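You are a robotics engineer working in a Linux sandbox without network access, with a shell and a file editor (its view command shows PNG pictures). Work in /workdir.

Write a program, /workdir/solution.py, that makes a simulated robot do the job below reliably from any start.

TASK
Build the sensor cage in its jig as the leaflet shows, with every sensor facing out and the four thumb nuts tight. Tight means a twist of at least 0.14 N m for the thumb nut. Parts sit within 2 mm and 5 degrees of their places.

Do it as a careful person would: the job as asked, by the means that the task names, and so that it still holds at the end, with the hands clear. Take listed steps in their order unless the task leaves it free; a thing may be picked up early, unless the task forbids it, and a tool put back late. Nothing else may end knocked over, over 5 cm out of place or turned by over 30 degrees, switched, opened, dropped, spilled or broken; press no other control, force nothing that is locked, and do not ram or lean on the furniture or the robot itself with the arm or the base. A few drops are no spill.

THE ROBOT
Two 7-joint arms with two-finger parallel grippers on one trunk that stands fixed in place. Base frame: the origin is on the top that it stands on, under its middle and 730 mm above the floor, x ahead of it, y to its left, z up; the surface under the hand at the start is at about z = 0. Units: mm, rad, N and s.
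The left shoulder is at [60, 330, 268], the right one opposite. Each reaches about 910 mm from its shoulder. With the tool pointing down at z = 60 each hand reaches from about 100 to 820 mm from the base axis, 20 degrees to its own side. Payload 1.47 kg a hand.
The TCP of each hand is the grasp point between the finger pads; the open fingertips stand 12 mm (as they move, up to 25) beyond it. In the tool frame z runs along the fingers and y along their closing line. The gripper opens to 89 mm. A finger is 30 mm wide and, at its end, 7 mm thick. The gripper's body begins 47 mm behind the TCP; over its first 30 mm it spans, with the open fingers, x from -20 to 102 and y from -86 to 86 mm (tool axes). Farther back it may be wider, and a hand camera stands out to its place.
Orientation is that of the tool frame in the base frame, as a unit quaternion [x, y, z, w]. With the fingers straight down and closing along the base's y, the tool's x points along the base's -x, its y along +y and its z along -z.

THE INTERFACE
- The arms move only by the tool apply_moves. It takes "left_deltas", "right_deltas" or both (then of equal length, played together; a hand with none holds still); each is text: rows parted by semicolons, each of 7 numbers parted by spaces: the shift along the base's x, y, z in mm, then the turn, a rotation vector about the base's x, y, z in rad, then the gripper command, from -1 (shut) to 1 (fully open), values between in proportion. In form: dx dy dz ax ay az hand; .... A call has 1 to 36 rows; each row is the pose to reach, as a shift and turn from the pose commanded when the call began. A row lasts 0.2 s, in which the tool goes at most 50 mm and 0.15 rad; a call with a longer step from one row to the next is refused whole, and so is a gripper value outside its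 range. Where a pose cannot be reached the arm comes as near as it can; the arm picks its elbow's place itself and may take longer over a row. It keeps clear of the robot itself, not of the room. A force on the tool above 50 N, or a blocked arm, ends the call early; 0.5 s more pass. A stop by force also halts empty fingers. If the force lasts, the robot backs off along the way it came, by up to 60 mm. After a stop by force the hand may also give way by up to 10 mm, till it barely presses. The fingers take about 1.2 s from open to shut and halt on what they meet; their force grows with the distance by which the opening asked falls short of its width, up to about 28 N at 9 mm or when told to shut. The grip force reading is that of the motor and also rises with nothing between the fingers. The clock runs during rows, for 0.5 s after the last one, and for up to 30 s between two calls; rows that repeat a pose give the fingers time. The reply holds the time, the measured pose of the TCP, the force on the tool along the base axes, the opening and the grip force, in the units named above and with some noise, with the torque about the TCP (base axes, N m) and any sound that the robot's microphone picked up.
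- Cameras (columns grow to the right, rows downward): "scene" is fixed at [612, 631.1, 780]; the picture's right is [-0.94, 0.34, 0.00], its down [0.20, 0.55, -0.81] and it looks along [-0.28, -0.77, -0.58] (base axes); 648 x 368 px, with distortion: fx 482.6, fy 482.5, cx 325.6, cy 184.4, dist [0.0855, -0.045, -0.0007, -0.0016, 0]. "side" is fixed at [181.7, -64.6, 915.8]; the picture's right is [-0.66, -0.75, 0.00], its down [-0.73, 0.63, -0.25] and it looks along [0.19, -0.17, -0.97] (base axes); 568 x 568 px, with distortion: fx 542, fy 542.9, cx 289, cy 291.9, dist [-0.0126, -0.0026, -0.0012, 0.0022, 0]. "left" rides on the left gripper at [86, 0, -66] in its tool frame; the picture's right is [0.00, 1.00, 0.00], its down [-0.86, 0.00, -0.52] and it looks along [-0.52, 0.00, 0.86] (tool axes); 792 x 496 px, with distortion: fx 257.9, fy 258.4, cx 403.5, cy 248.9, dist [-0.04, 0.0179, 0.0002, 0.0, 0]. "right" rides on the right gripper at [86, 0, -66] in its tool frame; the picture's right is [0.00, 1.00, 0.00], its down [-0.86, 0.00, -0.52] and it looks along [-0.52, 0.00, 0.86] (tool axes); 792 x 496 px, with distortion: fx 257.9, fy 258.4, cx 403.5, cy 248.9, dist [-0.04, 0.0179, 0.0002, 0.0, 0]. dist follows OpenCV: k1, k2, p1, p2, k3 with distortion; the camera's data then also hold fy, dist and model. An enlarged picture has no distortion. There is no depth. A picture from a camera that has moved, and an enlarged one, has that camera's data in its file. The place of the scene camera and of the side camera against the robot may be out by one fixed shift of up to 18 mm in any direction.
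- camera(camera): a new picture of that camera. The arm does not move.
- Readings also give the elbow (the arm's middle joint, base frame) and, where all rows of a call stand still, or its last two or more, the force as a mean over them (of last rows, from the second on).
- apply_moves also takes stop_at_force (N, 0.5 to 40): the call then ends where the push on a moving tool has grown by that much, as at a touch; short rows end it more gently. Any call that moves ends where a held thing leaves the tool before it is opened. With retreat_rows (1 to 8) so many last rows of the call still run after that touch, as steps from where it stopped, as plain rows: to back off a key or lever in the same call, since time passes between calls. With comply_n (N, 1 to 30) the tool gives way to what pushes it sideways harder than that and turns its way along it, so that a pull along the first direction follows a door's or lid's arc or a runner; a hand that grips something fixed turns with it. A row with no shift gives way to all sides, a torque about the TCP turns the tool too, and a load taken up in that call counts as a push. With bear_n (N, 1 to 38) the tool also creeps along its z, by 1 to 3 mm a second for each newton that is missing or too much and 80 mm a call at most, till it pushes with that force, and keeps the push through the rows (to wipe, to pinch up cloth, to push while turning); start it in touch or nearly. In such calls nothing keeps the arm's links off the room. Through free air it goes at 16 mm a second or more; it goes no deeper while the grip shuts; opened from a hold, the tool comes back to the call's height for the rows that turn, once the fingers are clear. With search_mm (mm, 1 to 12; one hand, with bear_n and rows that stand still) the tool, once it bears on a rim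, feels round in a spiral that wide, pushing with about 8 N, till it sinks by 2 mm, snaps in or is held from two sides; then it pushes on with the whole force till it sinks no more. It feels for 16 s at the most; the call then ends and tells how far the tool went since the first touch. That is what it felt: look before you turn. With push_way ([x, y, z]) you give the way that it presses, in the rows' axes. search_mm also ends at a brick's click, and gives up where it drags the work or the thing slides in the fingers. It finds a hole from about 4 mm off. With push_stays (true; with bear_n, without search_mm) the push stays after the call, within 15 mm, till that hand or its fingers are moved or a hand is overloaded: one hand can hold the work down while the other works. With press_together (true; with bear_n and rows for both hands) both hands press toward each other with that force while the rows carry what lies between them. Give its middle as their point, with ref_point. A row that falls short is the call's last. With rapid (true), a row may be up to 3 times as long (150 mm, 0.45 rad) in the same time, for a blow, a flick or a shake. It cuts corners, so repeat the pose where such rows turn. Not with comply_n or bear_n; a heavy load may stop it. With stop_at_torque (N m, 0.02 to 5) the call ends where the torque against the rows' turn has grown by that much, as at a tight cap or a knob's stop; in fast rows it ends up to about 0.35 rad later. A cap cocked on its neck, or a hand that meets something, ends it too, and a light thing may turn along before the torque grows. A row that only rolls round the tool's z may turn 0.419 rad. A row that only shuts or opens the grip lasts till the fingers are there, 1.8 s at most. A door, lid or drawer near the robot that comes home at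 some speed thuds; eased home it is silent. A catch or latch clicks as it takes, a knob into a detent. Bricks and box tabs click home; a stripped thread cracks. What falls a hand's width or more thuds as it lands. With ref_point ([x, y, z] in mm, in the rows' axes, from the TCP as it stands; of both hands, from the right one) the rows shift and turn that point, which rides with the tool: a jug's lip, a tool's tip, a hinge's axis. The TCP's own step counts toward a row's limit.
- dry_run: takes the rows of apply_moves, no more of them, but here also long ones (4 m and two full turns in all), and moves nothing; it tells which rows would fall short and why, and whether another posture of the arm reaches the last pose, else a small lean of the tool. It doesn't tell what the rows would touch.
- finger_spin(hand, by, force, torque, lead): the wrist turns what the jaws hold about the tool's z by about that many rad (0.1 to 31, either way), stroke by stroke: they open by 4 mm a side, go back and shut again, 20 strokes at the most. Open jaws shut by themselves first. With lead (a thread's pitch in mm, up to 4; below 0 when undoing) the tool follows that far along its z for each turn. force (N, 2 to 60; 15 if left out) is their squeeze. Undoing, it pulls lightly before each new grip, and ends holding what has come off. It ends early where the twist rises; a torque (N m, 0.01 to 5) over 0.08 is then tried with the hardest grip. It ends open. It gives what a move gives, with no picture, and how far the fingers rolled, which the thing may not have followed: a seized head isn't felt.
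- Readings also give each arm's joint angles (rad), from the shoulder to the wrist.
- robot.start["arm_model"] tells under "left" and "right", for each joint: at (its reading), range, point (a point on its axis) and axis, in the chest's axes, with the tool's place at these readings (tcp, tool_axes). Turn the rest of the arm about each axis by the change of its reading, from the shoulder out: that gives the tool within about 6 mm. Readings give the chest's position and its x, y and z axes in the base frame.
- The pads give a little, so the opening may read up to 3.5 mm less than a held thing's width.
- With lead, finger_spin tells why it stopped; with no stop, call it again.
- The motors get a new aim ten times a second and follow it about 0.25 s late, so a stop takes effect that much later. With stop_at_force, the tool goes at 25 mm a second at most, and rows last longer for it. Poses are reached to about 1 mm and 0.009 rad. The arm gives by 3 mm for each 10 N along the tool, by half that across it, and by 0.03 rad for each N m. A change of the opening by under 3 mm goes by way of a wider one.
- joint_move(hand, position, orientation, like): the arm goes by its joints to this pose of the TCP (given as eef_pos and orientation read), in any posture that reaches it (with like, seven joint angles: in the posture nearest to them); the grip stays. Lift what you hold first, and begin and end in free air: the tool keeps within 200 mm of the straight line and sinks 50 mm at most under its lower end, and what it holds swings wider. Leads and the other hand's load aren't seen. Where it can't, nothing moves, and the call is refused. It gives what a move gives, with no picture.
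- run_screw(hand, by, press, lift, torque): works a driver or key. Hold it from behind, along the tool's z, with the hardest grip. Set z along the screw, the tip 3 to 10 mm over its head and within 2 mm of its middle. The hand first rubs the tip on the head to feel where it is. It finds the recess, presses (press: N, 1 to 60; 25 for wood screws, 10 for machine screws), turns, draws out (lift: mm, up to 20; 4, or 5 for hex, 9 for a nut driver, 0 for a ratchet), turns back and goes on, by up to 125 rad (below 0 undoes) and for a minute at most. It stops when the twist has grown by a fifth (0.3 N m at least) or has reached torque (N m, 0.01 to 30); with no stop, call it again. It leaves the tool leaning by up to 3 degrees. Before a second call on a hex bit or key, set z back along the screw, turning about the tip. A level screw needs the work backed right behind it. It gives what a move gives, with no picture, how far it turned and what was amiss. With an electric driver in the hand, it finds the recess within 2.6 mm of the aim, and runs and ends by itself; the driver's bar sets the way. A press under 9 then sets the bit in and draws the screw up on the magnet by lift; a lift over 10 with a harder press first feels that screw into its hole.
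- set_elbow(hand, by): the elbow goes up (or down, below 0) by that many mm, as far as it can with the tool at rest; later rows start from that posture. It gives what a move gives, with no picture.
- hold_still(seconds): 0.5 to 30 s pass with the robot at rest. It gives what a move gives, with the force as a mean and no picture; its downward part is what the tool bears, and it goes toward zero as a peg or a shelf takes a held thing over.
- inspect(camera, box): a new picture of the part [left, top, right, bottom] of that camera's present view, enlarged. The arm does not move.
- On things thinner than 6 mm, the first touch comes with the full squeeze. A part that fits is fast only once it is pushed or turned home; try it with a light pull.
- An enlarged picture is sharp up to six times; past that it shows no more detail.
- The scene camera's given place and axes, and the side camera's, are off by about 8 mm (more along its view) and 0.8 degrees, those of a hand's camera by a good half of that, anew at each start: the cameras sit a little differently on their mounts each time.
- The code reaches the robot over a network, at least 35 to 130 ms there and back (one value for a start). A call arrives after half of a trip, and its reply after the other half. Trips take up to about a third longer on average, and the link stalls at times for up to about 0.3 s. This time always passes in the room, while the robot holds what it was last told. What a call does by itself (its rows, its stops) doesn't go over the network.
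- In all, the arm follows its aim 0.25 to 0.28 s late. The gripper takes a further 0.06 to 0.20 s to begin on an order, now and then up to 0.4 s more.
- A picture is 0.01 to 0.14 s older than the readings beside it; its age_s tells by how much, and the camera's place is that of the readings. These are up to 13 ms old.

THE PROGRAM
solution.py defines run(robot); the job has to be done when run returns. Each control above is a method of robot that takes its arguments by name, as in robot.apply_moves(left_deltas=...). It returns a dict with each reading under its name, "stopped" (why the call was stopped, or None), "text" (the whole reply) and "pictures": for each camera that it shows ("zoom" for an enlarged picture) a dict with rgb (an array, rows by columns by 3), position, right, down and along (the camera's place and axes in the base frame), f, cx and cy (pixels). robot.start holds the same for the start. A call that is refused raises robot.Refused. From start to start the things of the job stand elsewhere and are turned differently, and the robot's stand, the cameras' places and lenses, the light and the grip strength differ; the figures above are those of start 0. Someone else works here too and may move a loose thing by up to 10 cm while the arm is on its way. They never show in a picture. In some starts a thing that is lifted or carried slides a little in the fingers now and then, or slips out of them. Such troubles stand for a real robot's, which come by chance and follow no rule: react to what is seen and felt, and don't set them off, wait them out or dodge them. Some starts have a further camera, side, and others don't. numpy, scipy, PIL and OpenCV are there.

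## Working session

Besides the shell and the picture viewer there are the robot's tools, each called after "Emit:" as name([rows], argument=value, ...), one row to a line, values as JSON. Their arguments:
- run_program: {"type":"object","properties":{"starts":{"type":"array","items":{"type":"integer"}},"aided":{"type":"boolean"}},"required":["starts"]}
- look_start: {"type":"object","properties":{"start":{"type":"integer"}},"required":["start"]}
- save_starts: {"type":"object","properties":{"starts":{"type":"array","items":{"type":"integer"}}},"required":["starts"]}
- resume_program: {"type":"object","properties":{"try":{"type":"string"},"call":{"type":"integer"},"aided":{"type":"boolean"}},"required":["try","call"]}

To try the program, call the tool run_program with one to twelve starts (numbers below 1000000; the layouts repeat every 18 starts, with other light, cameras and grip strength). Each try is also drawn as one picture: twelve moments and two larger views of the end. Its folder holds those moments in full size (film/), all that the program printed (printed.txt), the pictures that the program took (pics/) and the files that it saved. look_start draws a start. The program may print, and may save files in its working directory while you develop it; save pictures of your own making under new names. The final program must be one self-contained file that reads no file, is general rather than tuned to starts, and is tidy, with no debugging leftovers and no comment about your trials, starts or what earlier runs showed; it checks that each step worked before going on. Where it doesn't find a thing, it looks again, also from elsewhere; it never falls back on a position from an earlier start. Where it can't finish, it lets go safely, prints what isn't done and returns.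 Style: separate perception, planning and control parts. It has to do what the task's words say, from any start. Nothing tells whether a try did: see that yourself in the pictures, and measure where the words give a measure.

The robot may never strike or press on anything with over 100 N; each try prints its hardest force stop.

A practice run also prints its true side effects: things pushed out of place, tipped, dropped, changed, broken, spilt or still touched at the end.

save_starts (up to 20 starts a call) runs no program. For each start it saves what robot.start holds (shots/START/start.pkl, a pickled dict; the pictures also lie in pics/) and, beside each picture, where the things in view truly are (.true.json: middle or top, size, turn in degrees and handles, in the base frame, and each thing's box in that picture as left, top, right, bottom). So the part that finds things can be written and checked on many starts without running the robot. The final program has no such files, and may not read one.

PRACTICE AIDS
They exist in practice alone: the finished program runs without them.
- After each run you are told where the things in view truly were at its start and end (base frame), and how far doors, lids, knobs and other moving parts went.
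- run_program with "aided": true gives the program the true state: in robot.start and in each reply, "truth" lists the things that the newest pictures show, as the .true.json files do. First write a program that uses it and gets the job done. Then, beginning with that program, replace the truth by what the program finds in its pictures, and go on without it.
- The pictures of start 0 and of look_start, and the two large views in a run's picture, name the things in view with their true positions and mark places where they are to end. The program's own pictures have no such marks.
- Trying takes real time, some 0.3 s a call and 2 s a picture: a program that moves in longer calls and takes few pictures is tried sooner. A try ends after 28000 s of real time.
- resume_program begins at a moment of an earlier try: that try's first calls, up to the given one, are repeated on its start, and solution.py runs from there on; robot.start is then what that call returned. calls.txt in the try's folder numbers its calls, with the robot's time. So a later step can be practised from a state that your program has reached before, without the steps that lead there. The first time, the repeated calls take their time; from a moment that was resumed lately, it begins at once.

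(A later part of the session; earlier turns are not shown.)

```bash
cd /workdir/dev; W=260 ./lg 027_start193 519 536; echo; W=260 ./lg 027_start193 584 590;  echo; W=260 ./lg 027_start193 639 645; grep -n "^53[0-3] " ../runs/027_start193/calls.txt | cut -c1-400; cat dbg.py | head -80
```

```text
519 1359s apply examine>travel>rise [215.7 -299.2 193.2] F [-0.7 -0.3 0.] T [0.01 -0.02 0.02] w 29.1 0.0 el -342 
520 1360s joint examine>travel [201.8 -301.7 195.8] F [-0.1 0.3 0.5] T [-0.01 0.03 -0.02] w 29.1 0.0 el -364 [0.2 -0.95 0.06 2.82 -0.01 1.56 -0.87] 
522 1363s joint examine>travel [201.5 -301.9 195.7] F [-0.2 1. -0.4] T [-0.03 -0.02 -0.02] w 29.1 0.2 el -357 [0.16 -0.95 0.09 2.82 0.01 1.56 0.51] 
 LOCATE 64 thumb nut [521, 523] [192.72 -305.69 99.] yaw -45.1 z [-0. 0. 1.] moved [0.53 0.11 4.5] [-0.09 -0.21 0.] sup 0.96
524 1368s joint tighten>approach>travel [358.5 -364.9 280.3] F [-0.5 0.1 0.3] T [0. 0.01 -0.01] w 29.1 0.1 el -320 [-0.1 -0.61 -0.02 2.44 -0. 1.32 0.5] 
525 1373s joint tighten>approach>travel [358.4 -363.2 280.1] F [0. -0.3 0.3] T [0.01 -0.02 0.] w 29.1 0.1 el -476 [1.55 -0.58 -1.17 2.04 2.6 -1.39 -1.96] 
526 1375s joint tighten>approach>travel [191.9 -306. 189.7] F [0.3 0.4 -0.4] T [-0.02 0.02 0.02] w 29.1 0.0 el -477 [0.98 -0.74 -0.44 2.72 2.82 -1.13 -1.97] 
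527 1376s apply tighten>approach sf8 [192.6 -306.6 169.8] F [0.8 0. -0.6] T [0. 0.02 0.04] w 29.1 0.0 el -469 
 FIT [528] moved [0.52 -0.25 -0.2] [-0.04 -0.24 0.] sup 0.96
 FIT 65 [521, 523, 528] moved [0.41 0.03 -0.26] [0.7 -0.04 -0.] sup 0.85
529 1378s apply tighten>approach [192.9 -306.2 160.3] F [0.5 -0.4 -1.2] T [0.01 -0.01 0.05] w 29.1 0.1 el -466 
530 1381s apply tighten>approach sf6 [192.5 -305.7 120.6] F [-0.4 -0.5 0.9] T [0. 0. 0.03] w 29.1 0.0 el -451 
531 1398s finge tighten {'by': 1.6, 'force': 60, 'torque': 0.22, 'lead': 0.8} [192.4 -305.1 120.2] F [0.05 -0.06 0.17] T [0. 0. -0.02] w 29.6 0.0 el -382 fingers rolled: 1.588 | strokes: 3
532 1399s apply tighten [192.6 -305.1 120.] F [-0.9 -0.2 -0.1] T [0.01 0.01 0.01] w 29.6 0.0 el -401 
533 1400s apply tighten [192.7 -305.1 120.] F [0.3 -0.7 0.3] T [-0.01 0. -0.01] w 29.6 0.1 el -401 
534 1401s apply tighten [192.7 -305.1 120.] F [-0.2 0. -0.1] T [0.01 0.02 -0.01] w 29.6 0.1 el -401 
535 1402s apply tighten>release [192.7 -305.1 120.] F [-0.15 -0.14 -0.07] T [-0.04 -0.02 -0.05] w 29.6 0.1 el -401 
536 1403s apply tighten>release [191.4 -304.7 170.8] F [0.5 -0.8 0.3] T [0.03 -0.02 0.] w 29.6 0.0 el -415 
 TROUBLE tighten it does not come tight

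584 1538s apply tighten>approach [191.9 -305.8 160.7] F [0. 0.1 -0.1] T [-0.01 0.03 -0.04] w 28.8 0.1 el -470 
585 1540s apply tighten>approach sf6 [192.3 -305.5 120.] F [0.5 0.1 0.2] T [0.01 -0.01 0.] w 28.8 0.1 el -447 
586 1557s finge tighten {'by': 1.6, 'force': 60, 'torque': 0.22, 'lead': 0.8} [192.1 -305.8 120.] F [0.12 0.21 0.11] T [-0.01 0. 0.01] w 30.0 0.1 el -375 fingers rolled: 1.606 | strokes: 3
587 1559s apply tighten [192.3 -305.7 119.8] F [-0.5 0.1 -0.5] T [0.04 -0.01 0.03] w 30.0 0.1 el -391 
588 1560s apply tighten [192.3 -305.6 119.9] F [0.1 0.4 0.5] T [0.02 0.02 -0.02] w 30.0 0.1 el -391 
589 1560s apply tighten [192.3 -305.6 119.9] F [1. 0.1 -0.2] T [0.03 0.02 0.02] w 30.0 0.0 el -391 
590 1562s apply tighten>release [192.3 -305.6 119.9] F [0.01 0.12 0.07] T [-0.02 0. 0.] w 30.0 0.1 el -391 

639 1697s apply tighten>approach [192.4 -305.1 159.1] F [0.8 0.8 0.3] T [0.02 0. 0.] w 28.9 0.1 el -467 
640 1700s apply tighten>approach sf6 [192.3 -305.2 119.] F [0.6 -0.1 0.1] T [0. 0.02 0.02] w 28.9 0.1 el -450 
641 1717s finge tighten {'by': 1.6, 'force': 60, 'torque': 0.22, 'lead': 0.8} [192.5 -305.7 118.6] F [0.13 -0.23 -0.29] T [0.02 0.03 0.01] w 29.4 0.0 el -383 fingers rolled: 1.588 | strokes: 3
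642 1718s apply tighten [192.5 -305.6 119.3] F [0.3 1.4 -0.2] T [-0.01 -0.04 -0.02] w 29.4 0.0 el -398 
643 1719s apply tighten [192.6 -305.6 119.4] F [-0.3 -0.9 0.] T [-0.01 0.02 0.01] w 29.4 0.1 el -398 
644 1720s apply tighten [192.6 -305.6 119.3] F [0.8 -0.4 -0.3] T [-0.04 0.02 0.] w 29.4 0.2 el -398 
645 1721s apply tighten>release [192.6 -305.6 119.3] F [-0.09 -0.11 -0.13] T [-0.04 0. 0.] w 29.4 0.0 el -398 
530:530 1380.6 s apply_moves
531:531 1397.7 s finger_spin
532:532 1399.0 s apply_moves
533:533 1399.8 s apply_moves


# ---------------------------------------------------------------- dev only
import time as _time, pickle as _pickle, sys as _sys, traceback as _tb
np.set_printoptions(precision=2, suppress=True, linewidth=220)
_LOG = []
_N = [0]; _LIMIT = 2000
def _log(*a):
    _LOG.append(' '.join(str(x) for x in a))
    with open('log.txt', 'a') as f: f.write(_LOG[-1] + '\n')
def _p(T):
    return f'{T[:3,3]} yaw {math.degrees(yaw_of(T)):.1f} up {np.degrees(T[:2,2]*np.sign(T[2,2]))}'
def _who():
    return '>'.join(f.name for f in _tb.extract_stack()[:-2] if f.name in _NAMES)
_NAMES = {n for n in dir(Builder) if not n.startswith('__')} - {'build', 'fit_all', 'step', 'carry', 'trying'}
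class _Spy:
    def __init__(s, robot): s._r = robot; s.start = robot.start; s.Refused = robot.Refused
    def __getattr__(s, name):
        def call(**kw):
            opts = {k: v for k, v in kw.items() if not k.endswith('deltas') and k not in ('hand', 'camera', 'orientation', 'like', 'position')}
            try: r = getattr(s._r, name)(**kw)
            except s._r.Refused as e:
                _log('--', name, 'REFUSED', _who(), e, np.array(kw.get('position', 0)), np.array(kw.get('like', 0))); raise
            _N[0] += 1
            if _N[0] > _LIMIT: raise RuntimeError('limit')
            if name == 'dry_run': _log(_N[0], name, r['text'][:200]); return r
            if name in ('camera', 'inspect'):
                for p in r['pictures'].values(): p['n'] = _N[0]
                _log(_N[0], name, _who()); return r
            f = r.get('right_mean force', r['right_contact_force'])
            head = r['text'].split('time:')[0].strip().replace('\n', ' ')[:400]
            if name == 'finger_spin': head = ' | '.join(l for l in r['text'].split('\n') if not l.startswith(('left', 'right_', 'chest', 'time')))[:500]
            extra = [l for l in r['text'].split('\n') if 'sound' in l.lower() or 'heard' in l.lower()]
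            _log(_N[0], f"{r['time']:.0f}s", name[:5], _who(), opts or '', np.array(r['right_eef_pos']), 'F', np.array(f), 'T', np.array(r['right_ft_torque']),
                 'w', r['right_width'], r['right_grasp_force'], 'el', int(r['right_elbow'][1]), np.array(r['right_joint angles']) if name == 'joint_move' else '', r['stopped'] or '', head, *extra)
            return r
        return call
_View = View.__init__
def _vi(s, picture, *a): _View(s, picture, *a); s.n = picture.get('n', 0); s.opening = a[0]
View.__init__ = _vi
def _overlay(view, shape, T, scenery):
    im = view.rgb[:, :, ::-1].astype(np.float32); im = (255 * (im / 255) ** 0.7).astype(np.uint8).copy()
    m = EdgeMatch(view, shape, T, view.camera, 0.6, scenery)
    if len(m.points):
        for a, w, k in zip(view.project(apply(T, m.points)), m.weights, np.abs(m.misfit(T, view.camera))):
            cv2.circle(im, tuple(np.round(a).astype(int)), 2, (0, 255, 0) if w > .1 and k < .3 else (0, 0, 255), -1)
    return im
_K = [0]; _DATA = []
def _pic(views, shape, T, scenery):
    _K[0] += 1
    cv2.imwrite(f'fit{_K[0]:03d}.jpg', np.hstack([_overlay(v, shape, T, scenery)[:496] for v in views[-3:]]), [cv2.IMWRITE_JPEG_QUALITY, 80])
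    return _K[0]
def _diff(A, B, kind): return kind.middle(B) - kind.middle(A), np.degrees(rotvec_of(B @ inverse(A)))
def _keep(tag, **d):
    _DATA.append(dict(tag=tag, n=_N[0], **d)); _pickle.dump(_DATA, open('data.pkl', 'wb'))
def _ser(scenery): return [(s.lower, s.upper, s.tone) for s in scenery]
_locate = Kind.locate
def locate(s, views, guess, scenery):
    sup, T = _locate(s, views, guess, scenery)
    _log('   LOCATE', _pic(views, s.shape, T, scenery), s.name, [v.n for v in views], s.middle(T), f'yaw {math.degrees(yaw_of(T)):.1f} z', T[:3, 2], 'moved', *_diff(guess, T, s), f'sup {sup:.2f}')
    _keep('locate', kind=s.name, views=[(v.n, v.opening) for v in views], guess=guess, scenery=_ser(scenery), result=T, support=sup, mount=views[0].mount)
    return sup, T
Kind.locate = locate
_refine = Kind.refine
def refine(s, views, guess, reaches, scenery):
    sup, T = _refine(s, views, guess, reaches, scenery)
    if _who().endswith('approach'): _log('   FIT', _pic(views, s.shape, T, scenery) if len(views) > 1 else '', [v.n for v in views], 'moved', *_diff(guess, T, s), f'sup {sup:.2f}')
    if _who().endswith('hunt'): _log('   SIGHT', s.middle(T).round(), 'z', T[:3, 2], f'sup {sup:.2f}')
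    return sup, T
Kind.refine = refine
_fit = fit; _LAST = []
def fit(views, shape, guess, spread, reaches, scenery=(), frame=None):
    r = _fit(views, shape, guess, spread, reaches, scenery, frame)
    _LAST[:] = _LAST[-2:] + [(r, views)]
    return r
_if = Kind.in_fingers
def in_fingers(s, view, hold):
    sup, h = _if(s, view, hold)
    far = np.linalg.norm(s.bounds(h) - s.bounds(hold), axis=1).max()
    _log('   HOLD', _pic([view], s.shape, view.tool @ h, ()), 'moved', *_diff(hold, h, s), f'sup {sup:.2f} far {far:.1f}', 'USED' * int(sup > 0.45 and far > 2.5))
```

```bash
cd /workdir/dev; grep -c . ../runs/027_start157/log.txt; ./tr 027_start157 3 1 | head -40;  grep "finge " ../runs/027_start193/log.txt | cut -c1-200 | head -30
```

```text
1385
424 1108s finge tighten  [280.9 -305.2 115.7] F [0.23 0.08 -0.17] T [-0.05 0.01 -0.01] w 30.7 0.1 el -221 fingers rolled: 1.606 | strokes: 2
426 1120s finge tighten  [280.2 -305.4 116.2] F [0.05 0.08 -0.03] T [-0.02 0.05 -0.01] w 30.7 0.0 el -222 fingers rolled: 1.606 | strokes: 2
428 1133s finge tighten  [281. -305.6 116.5] F [-0.07 0.03 -0.05] T [0. 0. 0.] w 31.0 0.1 el -220 fingers rolled: 1.606 | strokes: 2
 TROUBLE tighten it does not come tight
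 HUNTED thumb nut [280.92 -305.21 94.5] [(([280., -305., 93.]), ([0., -0., 1.])), (([367., -350., 4.]), ([-0., 0., 1.])), (([364., -187., 5.]), ([-0. , -0.1, 1.])), (([31., -235., 4.]), ([-0
--
575 1831s finge tighten  [280.6 -392.6 115.6] F [0.49 -0.09 0.15] T [0.03 -0.01 0.01] w 30.3 0.1 el -203 fingers rolled: 1.606 | strokes: 3
577 1843s finge tighten  [279.9 -393.8 115.2] F [0.18 -0.21 -0.07] T [-0.02 -0.01 0.01] w 30.5 0.1 el -204 fingers rolled: 1.606 | strokes: 2
579 1863s finge tighten  [280.5 -393.4 115.] F [0.13 -0.07 -0.29] T [-0.04 -0.01 -0.02] w 30.5 0.0 el -204 fingers rolled: 1.606 | strokes: 3
 TROUBLE tighten it does not come tight
 HUNTED thumb nut [280.23 -393.21 94.5] [(([281., -393., 93.]), ([-0., -0., 1.])), (([365., -187., 4.]), ([-0., 0., 1.])), (([32., -234., 4.]), ([0., 0., 1.]))] 46s
--
638 2138s finge tighten  [280.1 -393.1 115.] F [0.19 -0.02 0.03] T [0. -0.03 0.] w 30.1 0.0 el -231 fingers rolled: 1.606 | strokes: 2
640 2150s finge tighten  [280.1 -393.9 114.7] F [-0.01 -0.02 -0.01] T [0.04 -0.01 -0.01] w 30.1 0.1 el -229 fingers rolled: 1.606 | strokes: 2
642 2162s finge tighten  [279.7 -394.1 115.] F [-0.05 0. -0.05] T [0. -0.01 0.01] w 29.7 0.0 el -232 fingers rolled: 1.606 | strokes: 2
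 TROUBLE tighten it does not come tight
 HUNTED thumb nut [280.62 -393.02 92.73] [(([280., -393., 93.]), ([0., -0., 1.])), (([365., -187., 4.]), ([-0., 0., 1.])), (([33., -235., 6.]), ([0. , 0.1, 1.]))] 56s
--
=== STEP thumb nut fitted [0, 3, 2]
 LOCATE 77 thumb nut [848, 850] [192.82 -305.39 98.3] yaw -48.8 z [-0.01 0.01 1.] moved [-0.1 -0.87 3.8] [-0.31 -0.67 -3.34] sup 0.92
858 3592s finge tighten  [192.6 -305.6 119.5] F [0.22 0.01 0.08] T [0.01 -0.03 0.] w 30.1 0.0 el -375 fingers rolled: 1.588 | strokes: 3
 TROUBLE tighten it does not come tight
 HUNTED thumb nut [192.92 -304.52 94.5] [(([192., -304., 98.]), ([0., -0., 1.]))] 49s
=== STEP thumb nut fitted [0, 3, 2]
 LOCATE 79 thumb nut [881, 883] [192.95 -305.24 97.66] yaw 94.7 z [-0.01 0.05 1.] moved [0.53 -1.16 -0.05] [-3.73 -1.06 -3.37] sup 0.80
-- joint_move REFUSED tighten>approach>travel it found no way there; nothing moved [192.92 -304.52 189.85] [1.01 -0.74 -0.45 2.72 2.81 -1.13 -2.71]
 TROUBLE tighten>approach>travel the arm found no way there
 HUNTED thumb nut [192.42 -304.08 97.71] [(([192., -304., 98.]), ([0., -0., 1.]))] 59s
=== STEP thumb nut fitted [0, 3, 2]
 LOCATE 80 thumb nut [903, 905] [193.1 -304.95 98.08] yaw 100.0 z [-0.01 0.01 1.] moved [0.94 -0.76 0.36] [-0.88 -1.95 0.01] sup 0.92
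913 3757s finge tighten  [192.3 -305.8 119.6] F [-0.13 0.18 0.08] T [-0.01 0.02 0.] w 31.1 0.1 el -380 fingers rolled: 1.588 | strokes: 3
 TROUBLE tighten it does not come tight
 HUNTED thumb nut [192.16 -304.19 97.72] [(([192., -304., 97.]), ([0., -0., 1.]))] 59s
=== STEP thumb nut fitted [0, 3, 2]
 LOCATE 82 thumb nut [936, 938] [193.09 -304.99 97.67] yaw 101.6 z [-0.02 0.01 1.] moved [0.72 -0.82 0.49] [-0.87 -1.2 -0.] sup 0.90
946 3858s finge tighten  [192.7 -305.5 118.6] F [0.1 -0.07 0.13] T [-0.01 0.01 -0.01] w 30.9 0.1 el -375 fingers rolled: 1.606 | strokes: 3
 TROUBLE tighten it does not come tight
 HUNTED thumb nut [192.37 -304.17 97.18] [(([192., -304., 97.]), ([0., -0., 1.]))] 69s
=== STEP thumb nut fitted [0, 3, 2]
 LOCATE 84 thumb nut [969, 971] [192.87 -305.23 97.5] yaw 103.9 z [0.01 -0.01 1.] moved [0.72 -1.14 0.33] [-1.23 -1.22 -0.] sup 0.83
341 659s finge tighten {'by': 1.6, 'force': 60, 'torque': 0.22, 'lead': 0.8} [ 280.  -305.3  120.1] F [ 0.18  0.08 -0.11] T [-0.01  0.04 -0.01] w 29.7 0.1 el -238   fingers rolled: 1.606 | strokes: 2
343 670s finge tighten {'by': 1.6, 'force': 60, 'torque': 0.22, 'lead': 0.8} [ 280.7 -305.3  119.5] F [-0.04  0.07 -0.02] T [ 0.01 -0.02  0.03] w 29.7 0.0 el -227   fingers rolled: 1.606 | strokes: 2
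345 681s finge tighten {'by': 1.6, 'force': 60, 'torque': 0.22, 'lead': 0.8} [ 280.6 -305.5  119.5] F [ 0.08 -0.3   0.06] T [-0.02 -0.01  0.01] w 31.1 0.1 el -228   fingers rolled: 1.606 | strokes: 2
347 692s finge tighten {'by': 1.6, 'force': 60, 'torque': 0.22, 'lead': 0.8} [ 280.6 -305.7  118.6] F [-0.11 -0.07  0.04] T [-0.01 -0.02  0.03] w 29.4 0.0 el -228   fingers rolled: 1.606 | strokes: 2
349 702s finge tighten {'by': 1.6, 'force': 60, 'torque': 0.22, 'lead': 0.8} [ 279.9 -305.5  119.2] F [-0.06 -0.09  0.15] T [ 0.   -0.02 -0.01] w 31.1 0.0 el -225   fingers rolled: 1.606 | strokes: 2
351 713s finge tighten {'by': 1.6, 'force': 60, 'torque': 0.22, 'lead': 0.8} [ 280.  -305.6  118.6] F [ 0.26  0.08 -0.04] T [-0.01  0.02 -0.01] w 29.3 0.0 el -228   fingers rolled: 1.606 | strokes: 2
353 724s finge tighten {'by': 1.6, 'force': 60, 'torque': 0.22, 'lead': 0.8} [ 279.9 -305.9  118.4] F [-0.18  0.05  0.03] T [ 0.   -0.02  0.  ] w 31.0 0.0 el -222   fingers rolled: 1.606 | strokes: 2
355 735s finge tighten {'by': 1.6, 'force': 60, 'torque': 0.22, 'lead': 0.8} [ 280.2 -305.7  118.7] F [-0.18 -0.06 -0.01] T [ 0.01 -0.01 -0.03] w 29.5 0.0 el -223   fingers rolled: 1.606 | strokes: 2
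357 746s finge tighten {'by': 1.6, 'force': 60, 'torque': 0.22, 'lead': 0.8} [ 280.8 -305.5  117.5] F [-0.27 -0.1   0.18] T [0.01 0.   0.02] w 30.7 0.0 el -223   fingers rolled: 1.606 | strokes: 2
359 757s finge tighten {'by': 1.6, 'force': 60, 'torque': 0.22, 'lead': 0.8} [ 280.3 -305.6  118. ] F [-0.25 -0.13  0.12] T [0.01 0.   0.01] w 30.2 0.0 el -223   fingers rolled: 1.606 | strokes: 2
361 768s finge tighten {'by': 1.6, 'force': 60, 'torque': 0.22, 'lead': 0.8} [ 279.9 -305.4  117.8] F [-0.13  0.07  0.22] T [-0.01  0.02  0.06] w 31.1 0.1 el -223   fingers rolled: 1.606 | strokes: 2
363 779s finge tighten {'by': 1.6, 'force': 60, 'torque': 0.22, 'lead': 0.8} [ 280.9 -305.4  117.3] F [ 0.06 -0.03 -0.11] T [ 0.01 -0.02  0.  ] w 30.3 0.0 el -222   fingers rolled: 1.606 | strokes: 2
365 790s finge tighten {'by': 1.6, 'force': 60, 'torque': 0.22, 'lead': 0.8} [ 280.  -305.8  116.8] F [-0.16 -0.06  0.02] T [ 0.02  0.02 -0.01] w 30.8 0.1 el -221   fingers rolled: 1.606 | strokes: 2
367 801s finge tighten {'by': 1.6, 'force': 60, 'torque': 0.22, 'lead': 0.8} [ 280.9 -305.4  116.9] F [ 0.08 -0.12  0.03] T [-0.01  0.    0.  ] w 30.3 0.0 el -222   fingers rolled: 1.606 | strokes: 2
369 812s finge tighten {'by': 1.6, 'force': 60, 'torque': 0.22, 'lead': 0.8} [ 280.2 -305.6  116.3] F [-0.26 -0.14  0.05] T [0.02 0.   0.  ] w 30.6 0.0 el -220   fingers rolled: 1.606 | strokes: 2
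371 823s finge tighten {'by': 1.6, 'force': 60, 'torque': 0.22, 'lead': 0.8} [ 280.5 -305.5  116.2] F [ 0.21 -0.17  0.25] T [0.01 0.03 0.  ] w 30.4 0.1 el -222   fingers rolled: 1.606 | strokes: 2
373 835s finge tighten {'by': 1.6, 'force': 60, 'torque': 0.22, 'lead': 0.8} [ 280.  -305.8  116.1] F [ 0.19 -0.13  0.16] T [ 0.01 -0.03  0.03] w 30.7 0.1 el -222   fingers rolled: 1.606 | strokes: 2
375 846s finge tighten {'by': 1.6, 'force': 60, 'torque': 0.22, 'lead': 0.8} [ 280.6 -305.5  116.1] F [0.08 0.07 0.  ] T [0.01 0.02 0.  ] w 30.4 0.1 el -224   fingers rolled: 1.606 | strokes: 2
377 856s finge tighten {'by': 1.6, 'force': 60, 'torque': 0.22, 'lead': 0.8} [ 280.3 -305.7  116.4] F [-0.02  0.08  0.15] T [ 0.   -0.02  0.05] w 30.8 0.0 el -221   fingers rolled: 1.606 | strokes: 2
379 868s finge tighten {'by': 1.6, 'force': 60, 'torque': 0.22, 'lead': 0.8} [ 279.7 -305.4  115.8] F [ 0.09  0.15 -0.02] T [-0.01  0.    0.  ] w 30.6 0.0 el -222   fingers rolled: 1.606 | strokes: 2
381 879s finge tighten {'by': 1.6, 'force': 60, 'torque': 0.22, 'lead': 0.8} [ 280.2 -306.   115.9] F [-0.13  0.09 -0.31] T [ 0.02 -0.02  0.  ] w 30.7 0.0 el -221   fingers rolled: 1.606 | strokes: 2
383 890s finge tighten {'by': 1.6, 'force': 60, 'torque': 0.22, 'lead': 0.8} [ 280.4 -305.3  115.5] F [ 0.08  0.03 -0.03] T [ 0.01 -0.01  0.01] w 30.4 0.0 el -225   fingers rolled: 1.606 | strokes: 2
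385 902s finge tighten {'by': 1.6, 'force': 60, 'torque': 0.22, 'lead': 0.8} [ 280.1 -306.6  116. ] F [-0.04  0.07  0.13] T [0.01 0.01 0.  ] w 30.9 0.0 el -222   fingers rolled: 1.606 | strokes: 2
387 912s finge tighten {'by': 1.6, 'force': 60, 'torque': 0.22, 'lead': 0.8} [ 280.7 -305.7  115.3] F [ 0.47  0.25 -0.18] T [0.01 0.   0.03] w 30.8 0.0 el -224   fingers rolled: 1.606 | strokes: 2
389 929s finge tighten {'by': 1.6, 'force': 60, 'torque': 0.22, 'lead': 0.8} [ 280.  -304.7  115.9] F [-0.02  0.19  0.27] T [-0.03  0.   -0.01] w 30.2 0.2 el -283  the twist at the wrist rose to the t
431 1012s finge tighten {'by': 1.6, 'force': 60, 'torque': 0.22, 'lead': 0.8} [ 280.5 -394.   120.3] F [0.66 0.09 0.1 ] T [0.01 0.   0.  ] w 31.1 0.1 el -215   fingers rolled: 1.606 | strokes: 2
433 1023s finge tighten {'by': 1.6, 'force': 60, 'torque': 0.22, 'lead': 0.8} [ 280.3 -393.5  119.5] F [-0.07 -0.06 -0.03] T [0.02 0.   0.02] w 29.2 0.1 el -208   fingers rolled: 1.606 | strokes: 2
435 1034s finge tighten {'by': 1.6, 'force': 60, 'torque': 0.22, 'lead': 0.8} [ 280.2 -393.7  120.7] F [-0.24  0.08 -0.42] T [-0.03  0.01  0.01] w 31.3 0.0 el -205   fingers rolled: 1.606 | strokes: 2
437 1046s finge tighten {'by': 1.6, 'force': 60, 'torque': 0.22, 'lead': 0.8} [ 280.2 -393.6  119.7] F [ 0.06 -0.05 -0.07] T [ 0.05 -0.02 -0.02] w 29.9 0.2 el -205   fingers rolled: 1.606 | strokes: 2
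439 1056s finge tighten {'by': 1.6, 'force': 60, 'torque': 0.22, 'lead': 0.8} [ 280.4 -393.7  119.8] F [-0.25 -0.07  0.01] T [ 0.   -0.03  0.  ] w 30.6 0.0 el -204   fingers rolled: 1.606 | strokes: 2
```

```bash
cd /workdir/runs; for r in $(ls -d *start13 *start157 *start175 *start193 *start139 *start121 2>/dev/null); do echo "== $r: $(tail -1 $r/printed.txt 2>/dev/null | cut -c1-100)"; grep "finge " $r/log.txt | awk '{print}' | sed -E 's/ +/ /g; s/\[ /[/g' | grep "\[19[0-9]\.[0-9]* -30" | sed -E 's/\{.*\}//' | (head -2; echo ...; tail -1) | cut -c1-190; done
```

```text
== 009_start13: swing [-0.05 -0.65  0.3   2.29  0.18  1.48 -1.02] -> [-0.04 -0.65  0.3   2.29  0.18  1.48 -1.02] [-0
...
== 010_start13: real 33 s; troubles 0
...
== 012_start13: real 140 s; cpu 26 troubles 0
...
== 015_start13: real 80 s; cpu 1 troubles 0
...
== 016_start13: real 1007 s; cpu 184 troubles 3
...
== 018_start121: real 4264 s; cpu 2497 troubles 15
...
== 019_start139: real 4680 s; cpu 1423 troubles 12
583 1889s finge tighten  [192.9 -305.8 118.8] F [0.6 -0.4 -0.6] T [0.01 0.02 0.01] w 19.8 28.1 el -390 the arm has no room for the strokes fingers rolled: 2.67 | strokes: 8 | stopped: the ar
584 1936s finge tighten  [192.8 -306. 118. ] F [0.7 0. 0. ] T [0.02 -0.04 -0.01] w 19.8 28.3 el -406 the arm has no room for the strokes fingers rolled: 1.187 | strokes: 7 | stopped: the arm
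...
== 020_start13: real 35 s; cpu 2 troubles 1
...
== 021_start139: real 520 s; cpu 2 troubles 0
...
== 022_start157: real 7333 s; cpu 1263 troubles 20
...
== 022_start175: real 3498 s; cpu 628 troubles 16
...
== 023_start157: real 21 s; cpu 2 troubles 0
...
== 024_start13: real 57 s; cpu 4 troubles 0
...
== 025_start13: real 1803 s; cpu 518 troubles 1
...
== 027_start157: real 4775 s; cpu 673 troubles 12
858 3592s finge tighten  [192.6 -305.6 119.5] F [0.22 0.01 0.08] T [0.01 -0.03 0. ] w 30.1 0.0 el -375 fingers rolled: 1.588 | strokes: 3
913 3757s finge tighten  [192.3 -305.8 119.6] F [-0.13 0.18 0.08] T [-0.01 0.02 0. ] w 31.1 0.1 el -380 fingers rolled: 1.588 | strokes: 3
...
== 027_start193: real 2427 s; cpu 419 troubles 9
531 1398s finge tighten  [192.4 -305.1 120.2] F [0.05 -0.06 0.17] T [0. 0. -0.02] w 29.6 0.0 el -382 fingers rolled: 1.588 | strokes: 3
586 1557s finge tighten  [192.1 -305.8 120. ] F [0.12 0.21 0.11] T [-0.01 0. 0.01] w 30.0 0.1 el -375 fingers rolled: 1.606 | strokes: 3
...grep: 009_start13/log.txt: No such file or directory
```

```bash
cd /workdir/dev; W=230 ./lg 027_start157 372 432 | grep -v "apply tighten \[" | cut -c1-200; grep -n -A12 "^532 " ../runs/027_start193/calls.txt | head -3; ls ../runs/027_start193 | head -30
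```

```text
372 808s finge tighten {'by': 1.6, 'force': 60, 'torque': 0.22, 'lead': 0.8} [280.6 -305.2 117.8] F [0.28 -0.06 -0.06] T [-0.02 0.01 0.01] w 30.9 0.2 el -223 fingers rolled: 1.606 | strokes: 2
374 820s finge tighten {'by': 1.6, 'force': 60, 'torque': 0.22, 'lead': 0.8} [280.3 -305.5 118.3] F [0.15 -0.3 0.] T [0.03 0.04 0.02] w 30.3 0.1 el -221 fingers rolled: 1.606 | strokes: 2
376 831s finge tighten {'by': 1.6, 'force': 60, 'torque': 0.22, 'lead': 0.8} [280.6 -305.4 117.7] F [-0.08 -0.34 0.02] T [0.01 0.01 0.01] w 31.2 0.1 el -224 fingers rolled: 1.606 | strokes: 2
378 842s finge tighten {'by': 1.6, 'force': 60, 'torque': 0.22, 'lead': 0.8} [280.6 -305.6 117.1] F [0. -0.06 -0.03] T [0. 0.02 0.01] w 30.4 0.1 el -220 fingers rolled: 1.606 | strokes: 2
380 853s finge tighten {'by': 1.6, 'force': 60, 'torque': 0.22, 'lead': 0.8} [280.7 -305.3 117.] F [-0.07 -0.1 -0.2] T [0.02 0.01 0.02] w 31.2 0.1 el -222 fingers rolled: 1.606 | strokes: 2
382 864s finge tighten {'by': 1.6, 'force': 60, 'torque': 0.22, 'lead': 0.8} [280.9 -305.7 117.2] F [0.06 -0.13 0.14] T [0.01 -0.04 -0.03] w 30.4 0.0 el -222 fingers rolled: 1.606 | strokes: 2
384 875s finge tighten {'by': 1.6, 'force': 60, 'torque': 0.22, 'lead': 0.8} [280.5 -305.5 116.6] F [-0.09 0.03 0.14] T [0.02 -0.02 0.01] w 31.2 0.1 el -222 fingers rolled: 1.606 | strokes: 2
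386 886s finge tighten {'by': 1.6, 'force': 60, 'torque': 0.22, 'lead': 0.8} [279.4 -305.6 116.8] F [0.25 0.01 0.04] T [-0.01 0.02 0.] w 30.2 0.1 el -223 fingers rolled: 1.606 | strokes: 2
388 897s finge tighten {'by': 1.6, 'force': 60, 'torque': 0.22, 'lead': 0.8} [280.5 -305.3 116.7] F [-0.11 -0.04 -0.44] T [0.01 -0.02 -0.03] w 31.0 0.1 el -220 fingers rolled: 1.606 | strokes: 2
390 908s finge tighten {'by': 1.6, 'force': 60, 'torque': 0.22, 'lead': 0.8} [280.5 -305.5 116.3] F [0.2 -0.03 0.02] T [0.03 -0.01 0.] w 30.2 0.0 el -220 fingers rolled: 1.606 | strokes: 2
392 920s finge tighten {'by': 1.6, 'force': 60, 'torque': 0.22, 'lead': 0.8} [280.6 -305.8 115.8] F [-0.16 -0.05 -0.04] T [0.01 0.03 0.01] w 31.3 0.1 el -224 fingers rolled: 1.606 | strokes: 2
394 931s finge tighten {'by': 1.6, 'force': 60, 'torque': 0.22, 'lead': 0.8} [280.9 -305.5 116.7] F [-0.06 -0.07 0.05] T [0.01 0. 0.01] w 30.3 0.1 el -222 fingers rolled: 1.606 | strokes: 2
396 942s finge tighten {'by': 1.6, 'force': 60, 'torque': 0.22, 'lead': 0.8} [280.4 -305.4 115.9] F [0.01 -0.29 0.07] T [-0.02 0.01 0.] w 31.0 0.0 el -221 fingers rolled: 1.606 | strokes: 2
398 953s finge tighten {'by': 1.6, 'force': 60, 'torque': 0.22, 'lead': 0.8} [280.4 -305.3 117.2] F [0.31 0.05 -0.23] T [-0.02 -0.01 0.02] w 30.3 0.0 el -222 fingers rolled: 1.606 | strokes: 2
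400 964s finge tighten {'by': 1.6, 'force': 60, 'torque': 0.22, 'lead': 0.8} [280.3 -305.3 115.6] F [0.04 -0.34 -0.28] T [0.01 0.01 -0.03] w 31.2 0.1 el -223 fingers rolled: 1.606 | strokes: 2
402 975s finge tighten {'by': 1.6, 'force': 60, 'torque': 0.22, 'lead': 0.8} [280.2 -305.5 115.6] F [0.33 -0.04 -0.05] T [0.01 0. 0.03] w 29.7 0.0 el -218 fingers rolled: 1.606 | strokes: 2
404 986s finge tighten {'by': 1.6, 'force': 60, 'torque': 0.22, 'lead': 0.8} [281.1 -305.1 115.9] F [-0.04 -0.19 -0.13] T [0.01 -0.05 0.01] w 30.4 0.0 el -222 fingers rolled: 1.606 | strokes: 2
406 998s finge tighten {'by': 1.6, 'force': 60, 'torque': 0.22, 'lead': 0.8} [280.9 -305.2 116.] F [0.02 -0.24 -0.04] T [-0.01 0. -0.01] w 30.4 0.0 el -219 fingers rolled: 1.606 | strokes: 2
408 1010s finge tighten {'by': 1.6, 'force': 60, 'torque': 0.22, 'lead': 0.8} [281. -305.9 115.9] F [0.15 0. 0.23] T [0. 0.01 0.01] w 30.2 0.0 el -221 fingers rolled: 1.606 | strokes: 2
410 1022s finge tighten {'by': 1.6, 'force': 60, 'torque': 0.22, 'lead': 0.8} [280.8 -305.6 116.7] F [0.07 0.01 0.02] T [0.02 -0.03 -0.03] w 30.5 0.1 el -219 fingers rolled: 1.606 | strokes: 2
412 1034s finge tighten {'by': 1.6, 'force': 60, 'torque': 0.22, 'lead': 0.8} [280.9 -305.3 115.7] F [0.25 -0.01 0.09] T [-0.01 -0.01 -0.02] w 30.3 0.1 el -223 fingers rolled: 1.606 | strokes: 2
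414 1046s finge tighten {'by': 1.6, 'force': 60, 'torque': 0.22, 'lead': 0.8} [280.9 -305.8 116.1] F [0.03 0.13 -0.05] T [-0.02 0.02 -0.01] w 30.4 0.2 el -220 fingers rolled: 1.606 | strokes: 2
416 1058s finge tighten {'by': 1.6, 'force': 60, 'torque': 0.22, 'lead': 0.8} [280.9 -305.4 115.8] F [-0.08 0.35 0.03] T [0.01 -0.02 -0.03] w 30.3 0.1 el -224 fingers rolled: 1.606 | strokes: 2
418 1071s finge tighten {'by': 1.6, 'force': 60, 'torque': 0.22, 'lead': 0.8} [281.6 -305.3 116.9] F [-0.07 -0.17 0.13] T [0.01 0.03 0.03] w 31.1 0.1 el -221 fingers rolled: 1.606 | strokes: 2
420 1084s finge tighten {'by': 1.6, 'force': 60, 'torque': 0.22, 'lead': 0.8} [281.1 -305.7 116.1] F [0.22 0.03 0.15] T [0.01 -0.01 0.05] w 30.8 0.0 el -223 fingers rolled: 1.606 | strokes: 2
422 1095s finge tighten {'by': 1.6, 'force': 60, 'torque': 0.22, 'lead': 0.8} [280.9 -305.6 115.7] F [0.04 -0.04 0.09] T [0.02 -0.01 -0.03] w 30.6 0.0 el -220 fingers rolled: 1.606 | strokes: 2
424 1108s finge tighten {'by': 1.6, 'force': 60, 'torque': 0.22, 'lead': 0.8} [280.9 -305.2 115.7] F [0.23 0.08 -0.17] T [-0.05 0.01 -0.01] w 30.7 0.1 el -221 fingers rolled: 1.606 | strokes: 2
426 1120s finge tighten {'by': 1.6, 'force': 60, 'torque': 0.22, 'lead': 0.8} [280.2 -305.4 116.2] F [0.05 0.08 -0.03] T [-0.02 0.05 -0.01] w 30.7 0.0 el -222 fingers rolled: 1.606 | strokes: 2
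428 1133s finge tighten {'by': 1.6, 'force': 60, 'torque': 0.22, 'lead': 0.8} [281. -305.6 116.5] F [-0.07 0.03 -0.05] T [0. 0. 0.] w 31.0 0.1 el -220 fingers rolled: 1.606 | strokes: 2
430 1138s apply tighten>release [280.4 -305.6 116.6] F [-0.01 -0.06 0.06] T [-0.01 0.03 0.05] w 29.3 0.1 el -296 
431 1139s apply tighten>release [280.5 -305.7 167.2] F [-0.1 0.4 0.4] T [0.02 0.02 0.01] w 29.3 0.1 el -292 
 TROUBLE tighten it does not come tight
432 1140s apply hunt>hunt [280.6 -305.3 240.5] F [0.5 -0.5 -1.] T [-0.01 -0.01 0.01] w 29.3 0.1 el -291 
532:532 1399.0 s apply_moves
533-533 1399.8 s apply_moves
534-534 1400.6 s apply_moves
cal.pkl
calls.txt
data.pkl
film
film.png
fit001.jpg
fit002.jpg
fit003.jpg
fit004.jpg
fit005.jpg
fit006.jpg
fit007.jpg
fit008.jpg
fit009.jpg
fit010.jpg
fit011.jpg
fit012.jpg
fit013.jpg
fit014.jpg
fit015.jpg
fit016.jpg
fit017.jpg
fit018.jpg
fit019.jpg
fit020.jpg
fit021.jpg
fit022.jpg
fit023.jpg
fit024.jpg
fit025.jpg
```

```bash
cd /workdir/runs; for r in 027_*; do echo "== $r"; grep "finge \|TROUBLE tighten\|=== STEP thumb" $r/log.txt | sed -E 's/ +/ /g; s/\[ /[/g; s/\{.*\}//' | awk '/finge/{n++; last=$0; next} {if(n) {print n " calls; last: " substr(last,1,260)}; n=0; if ($0 ~ /TROUBLE/) print}' | sed -E 's/finge tighten//; s/F \[[^]]*\] T \[[^]]*\]//; s/the twist at the wrist rose to the torque asked for/TIGHT/g' | cut -c1-170; done
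```

```text
== 027_start157
37 calls; last: 428 1133s   [281. -305.6 116.5]  w 31.0 0.1 el -220 fingers rolled: 1.606 | strokes: 2
 TROUBLE tighten it does not come tight
1 calls; last: 455 1216s   [279.4 -305.7 115.2]  w 29.7 0.2 el -335 TIGHT fingers rolled: 0.698 | strokes: 2 | stopped: TIGHT
42 calls; last: 579 1863s   [280.5 -393.4 115. ]  w 30.5 0.0 el -204 fingers rolled: 1.606 | strokes: 3
 TROUBLE tighten it does not come tight
19 calls; last: 642 2162s   [279.7 -394.1 115. ]  w 29.7 0.0 el -232 fingers rolled: 1.606 | strokes: 2
 TROUBLE tighten it does not come tight
9 calls; last: 685 2372s   [279.8 -394. 114.9]  w 30.9 0.0 el -359 TIGHT fingers rolled: 0.96 | strokes: 2 | stopped: TIGHT
39 calls; last: 805 3474s   [192. -393.2 116.2]  w 30.3 0.1 el -485 TIGHT fingers rolled: 0.716 | strokes: 2 | stopped: TIGHT
1 calls; last: 858 3592s   [192.6 -305.6 119.5]  w 30.1 0.0 el -375 fingers rolled: 1.588 | strokes: 3
 TROUBLE tighten it does not come tight
 TROUBLE tighten>approach>travel the arm found no way there
1 calls; last: 913 3757s   [192.3 -305.8 119.6]  w 31.1 0.1 el -380 fingers rolled: 1.588 | strokes: 3
 TROUBLE tighten it does not come tight
1 calls; last: 946 3858s   [192.7 -305.5 118.6]  w 30.9 0.1 el -375 fingers rolled: 1.606 | strokes: 3
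 TROUBLE tighten it does not come tight
 TROUBLE tighten>approach>travel the arm found no way there
 TROUBLE tighten>approach>travel the arm found no way there
1 calls; last: 1023 4089s   [192.5 -305.7 119.1]  w 31.2 0.1 el -379 fingers rolled: 1.588 | strokes: 3
 TROUBLE tighten it does not come tight
 TROUBLE tighten>approach>travel the arm found no way there
== 027_start180
25 calls; last: 385 921s   [380. -293.6 116.1]  w 30.7 0.0 el -317 TIGHT fingers rolled: 0.017 | strokes: 2 | stopped: TIGHT
25 calls; last: 475 1280s   [380.2 -206.3 115.9]  w 29.3 0.1 el -318 TIGHT fingers rolled: 0.035 | strokes: 2 | stopped: TIGHT
24 calls; last: 563 1631s   [292.2 -205.8 115.8]  w 29.4 0.0 el -388 TIGHT fingers rolled: 0.716 | strokes: 2 | stopped: TIGHT
25 calls; last: 653 1996s   [291.7 -293.3 115.7]  w 29.5 0.0 el -312 TIGHT fingers rolled: 0.017 | strokes: 2 | stopped: TIGHT
== 027_start181
25 calls; last: 391 914s   [380. -106.2 115.4]  w 30.5 0.0 el -305 TIGHT fingers rolled: 0.384 | strokes: 2 | stopped: TIGHT
25 calls; last: 484 1269s   [379.5 -193.7 115.4]  w 30.4 0.0 el -313 TIGHT fingers rolled: 0.367 | strokes: 2 | stopped: TIGHT
25 calls; last: 575 1636s   [291.3 -105.7 116.5]  w 30.3 0.0 el -312 TIGHT fingers rolled: 1.03 | strokes: 2 | stopped: TIGHT
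25 calls; last: 666 1994s   [291.9 -194.2 116.1]  w 30.3 0.1 el -335 TIGHT fingers rolled: 0.82 | strokes: 2 | stopped: TIGHT
== 027_start182
24 calls; last: 389 947s   [379.8 -105.8 115.9]  w 30.4 0.0 el -306 TIGHT head pan, tilt: [-0.194, 1.019] | fingers rolled: 0.716 | strokes: 2 | stopped: the twist at the
24 calls; last: 510 1371s   [380.1 -194.1 115.9]  w 30.6 0.1 el -321 TIGHT head pan, tilt: [-0.194, 1.019] | fingers rolled: 0.925 | strokes: 2 | stopped: the twist at th
24 calls; last: 598 1730s   [292.4 -105.8 115.4]  w 30.4 0.1 el -317 TIGHT head pan, tilt: [-0.194, 1.019] | fingers rolled: 1.379 | strokes: 2 | stopped: the twist at th
24 calls; last: 691 2092s   [292.3 -194.2 115.9]  w 30.1 0.1 el -328 TIGHT head pan, tilt: [-0.194, 1.019] | fingers rolled: 0.698 | strokes: 2 | stopped: the twist at th
== 027_start183
24 calls; last: 394 925s   [379.9 -106.3 115.7]  w 30.4 0.1 el -307 TIGHT fingers rolled: 0.925 | strokes: 2 | stopped: TIGHT
3 calls; last: 446 1040s   [291.5 -194.5 118.4]  w 29.6 0.0 el -335 fingers rolled: 1.606 | strokes: 2
 TROUBLE tighten it does not come tight
21 calls; last: 515 1351s   [292.2 -194.5 116.1]  w 29.3 0.1 el -320 TIGHT hardest press of base, trunk or arm so far: 31 N | stops so far: 1 | fingers rolled: 0.925 | st
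24 calls; last: 604 1703s   [291.8 -106.3 116.4]  w 30.6 0.1 el -296 TIGHT hardest press of base, trunk or arm so far: 31 N | stops so far: 1 | fingers rolled: 1.082 | st
24 calls; last: 752 2223s   [379.5 -194.2 116.4]  w 29.0 0.0 el -314 TIGHT hardest press of base, trunk or arm so far: 31 N | stops so far: 1 | fingers rolled: 0.82 | str
== 027_start187
25 calls; last: 393 956s   [379.8 -106. 115.4]  w 30.9 0.1 el -305 TIGHT fingers rolled: 0.209 | strokes: 2 | stopped: TIGHT
3 calls; last: 483 1173s   [291.7 -194.1 120. ]  w 31.0 0.1 el -333 hardest press of base, trunk or arm so far: 99 N | stops so far: 2 | fingers rolled: 1.606 | strokes: 
 TROUBLE tighten it does not come tight
22 calls; last: 554 1496s   [291.6 -193.8 115.7]  w 30.1 0.1 el -313 TIGHT hardest press of base, trunk or arm so far: 99 N | stops so far: 3 | fingers rolled: 0.384 | st
40 calls; last: 675 2132s   [292.2 -105.8 115.8]  w 30.2 0.0 el -296 hardest press of base, trunk or arm so far: 99 N | stops so far: 3 | fingers rolled: 1.606 | strokes:
 TROUBLE tighten it does not come tight
6 calls; last: 713 2282s   [291.7 -105.4 114.7]  w 29.7 0.1 el -322 TIGHT hardest press of base, trunk or arm so far: 99 N | stops so far: 3 | fingers rolled: 1.047 | str
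25 calls; last: 806 2652s   [379.9 -193.7 115.4]  w 30.6 0.0 el -313 TIGHT hardest press of base, trunk or arm so far: 99 N | stops so far: 3 | fingers rolled: 1.03 | str
== 027_start188
25 calls; last: 445 1066s   [379.6 -304.8 115.6]  w 30.2 0.1 el -312 TIGHT fingers rolled: 0.035 | strokes: 2 | stopped: TIGHT
25 calls; last: 535 1424s   [379.7 -393.3 116.1]  w 30.4 0.1 el -312 TIGHT fingers rolled: 0.035 | strokes: 2 | stopped: TIGHT
24 calls; last: 623 1778s   [292.4 -393.4 115.7]  w 29.3 0.1 el -265 TIGHT fingers rolled: 0.925 | strokes: 2 | stopped: TIGHT
25 calls; last: 713 2136s   [291. -305.3 116. ]  w 30.5 0.2 el -302 TIGHT fingers rolled: 0.035 | strokes: 2 | stopped: TIGHT
== 027_start190
24 calls; last: 381 906s   [292.5 -394.8 115.7]  w 29.2 0.0 el -267 TIGHT fingers rolled: 0.942 | strokes: 2 | stopped: TIGHT
24 calls; last: 469 1264s   [379.6 -393.8 115.7]  w 29.3 0.0 el -312 TIGHT fingers rolled: 0.925 | strokes: 2 | stopped: TIGHT
24 calls; last: 557 1612s   [291.7 -306.4 116. ]  w 29.2 0.1 el -296 TIGHT fingers rolled: 0.716 | strokes: 2 | stopped: TIGHT
24 calls; last: 645 1959s   [379.4 -306.4 116.1]  w 30.2 0.1 el -292 TIGHT fingers rolled: 1.082 | strokes: 3 | stopped: TIGHT
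== 027_start191
== 027_start192
25 calls; last: 384 914s   [329.5 -343. 116.5]  w 30.6 0.0 el -291 TIGHT fingers rolled: 0.035 | strokes: 2 | stopped: TIGHT
25 calls; last: 474 1268s   [330. -255.6 116.1]  w 28.9 0.0 el -312 TIGHT fingers rolled: 0.017 | strokes: 2 | stopped: TIGHT
25 calls; last: 564 1630s   [241.7 -255.5 115.9]  w 30.5 0.0 el -332 TIGHT fingers rolled: 1.03 | strokes: 2 | stopped: TIGHT
25 calls; last: 654 1992s   [242. -343.5 116.3]  w 30.4 0.1 el -265 TIGHT fingers rolled: 0.367 | strokes: 2 | stopped: TIGHT
== 027_start193
25 calls; last: 389 929s   [280. -304.7 115.9]  w 30.2 0.2 el -283 TIGHT fingers rolled: 0.192 | strokes: 2 | stopped: TIGHT
25 calls; last: 479 1283s   [280.2 -393.6 115.4]  w 30.3 0.2 el -252 TIGHT fingers rolled: 0.367 | strokes: 2 | stopped: TIGHT
1 calls; last: 531 1398s   [192.4 -305.1 120.2]  w 29.6 0.0 el -382 fingers rolled: 1.588 | strokes: 3
 TROUBLE tighten it does not come tight
 TROUBLE tighten>approach>travel the arm found no way there
1 calls; last: 586 1557s   [192.1 -305.8 120. ]  w 30.0 0.1 el -375 fingers rolled: 1.606 | strokes: 3
 TROUBLE tighten it does not come tight
 TROUBLE tighten>approach>travel the arm found no way there
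1 calls; last: 641 1717s   [192.5 -305.7 118.6]  w 29.4 0.0 el -383 fingers rolled: 1.588 | strokes: 3
 TROUBLE tighten it does not come tight
 TROUBLE tighten>approach>travel the arm found no way there
1 calls; last: 696 1877s   [192.3 -305.5 119.1]  w 31.1 0.1 el -376 fingers rolled: 1.588 | strokes: 3
 TROUBLE tighten it does not come tight
1 calls; last: 729 1972s   [192.2 -305.8 119.8]  w 30.2 0.1 el -371 fingers rolled: 1.606 | strokes: 3
 TROUBLE tighten it does not come tight
== 027_start197
25 calls; last: 383 915s   [380.1 -293.9 115.9]  w 30.2 0.1 el -301 TIGHT fingers rolled: 0.785 | strokes: 2 | stopped: TIGHT
25 calls; last: 473 1271s   [380.6 -206.2 116.3]  w 30.4 0.0 el -317 TIGHT fingers rolled: 0.367 | strokes: 2 | stopped: TIGHT
25 calls; last: 563 1632s   [292. -205.5 116.5]  w 30.5 0.1 el -323 TIGHT fingers rolled: 0.367 | strokes: 2 | stopped: TIGHT
25 calls; last: 653 1988s   [292.5 -294.6 116. ]  w 30.4 0.1 el -291 TIGHT fingers rolled: 0.367 | strokes: 2 | stopped: TIGHT
```

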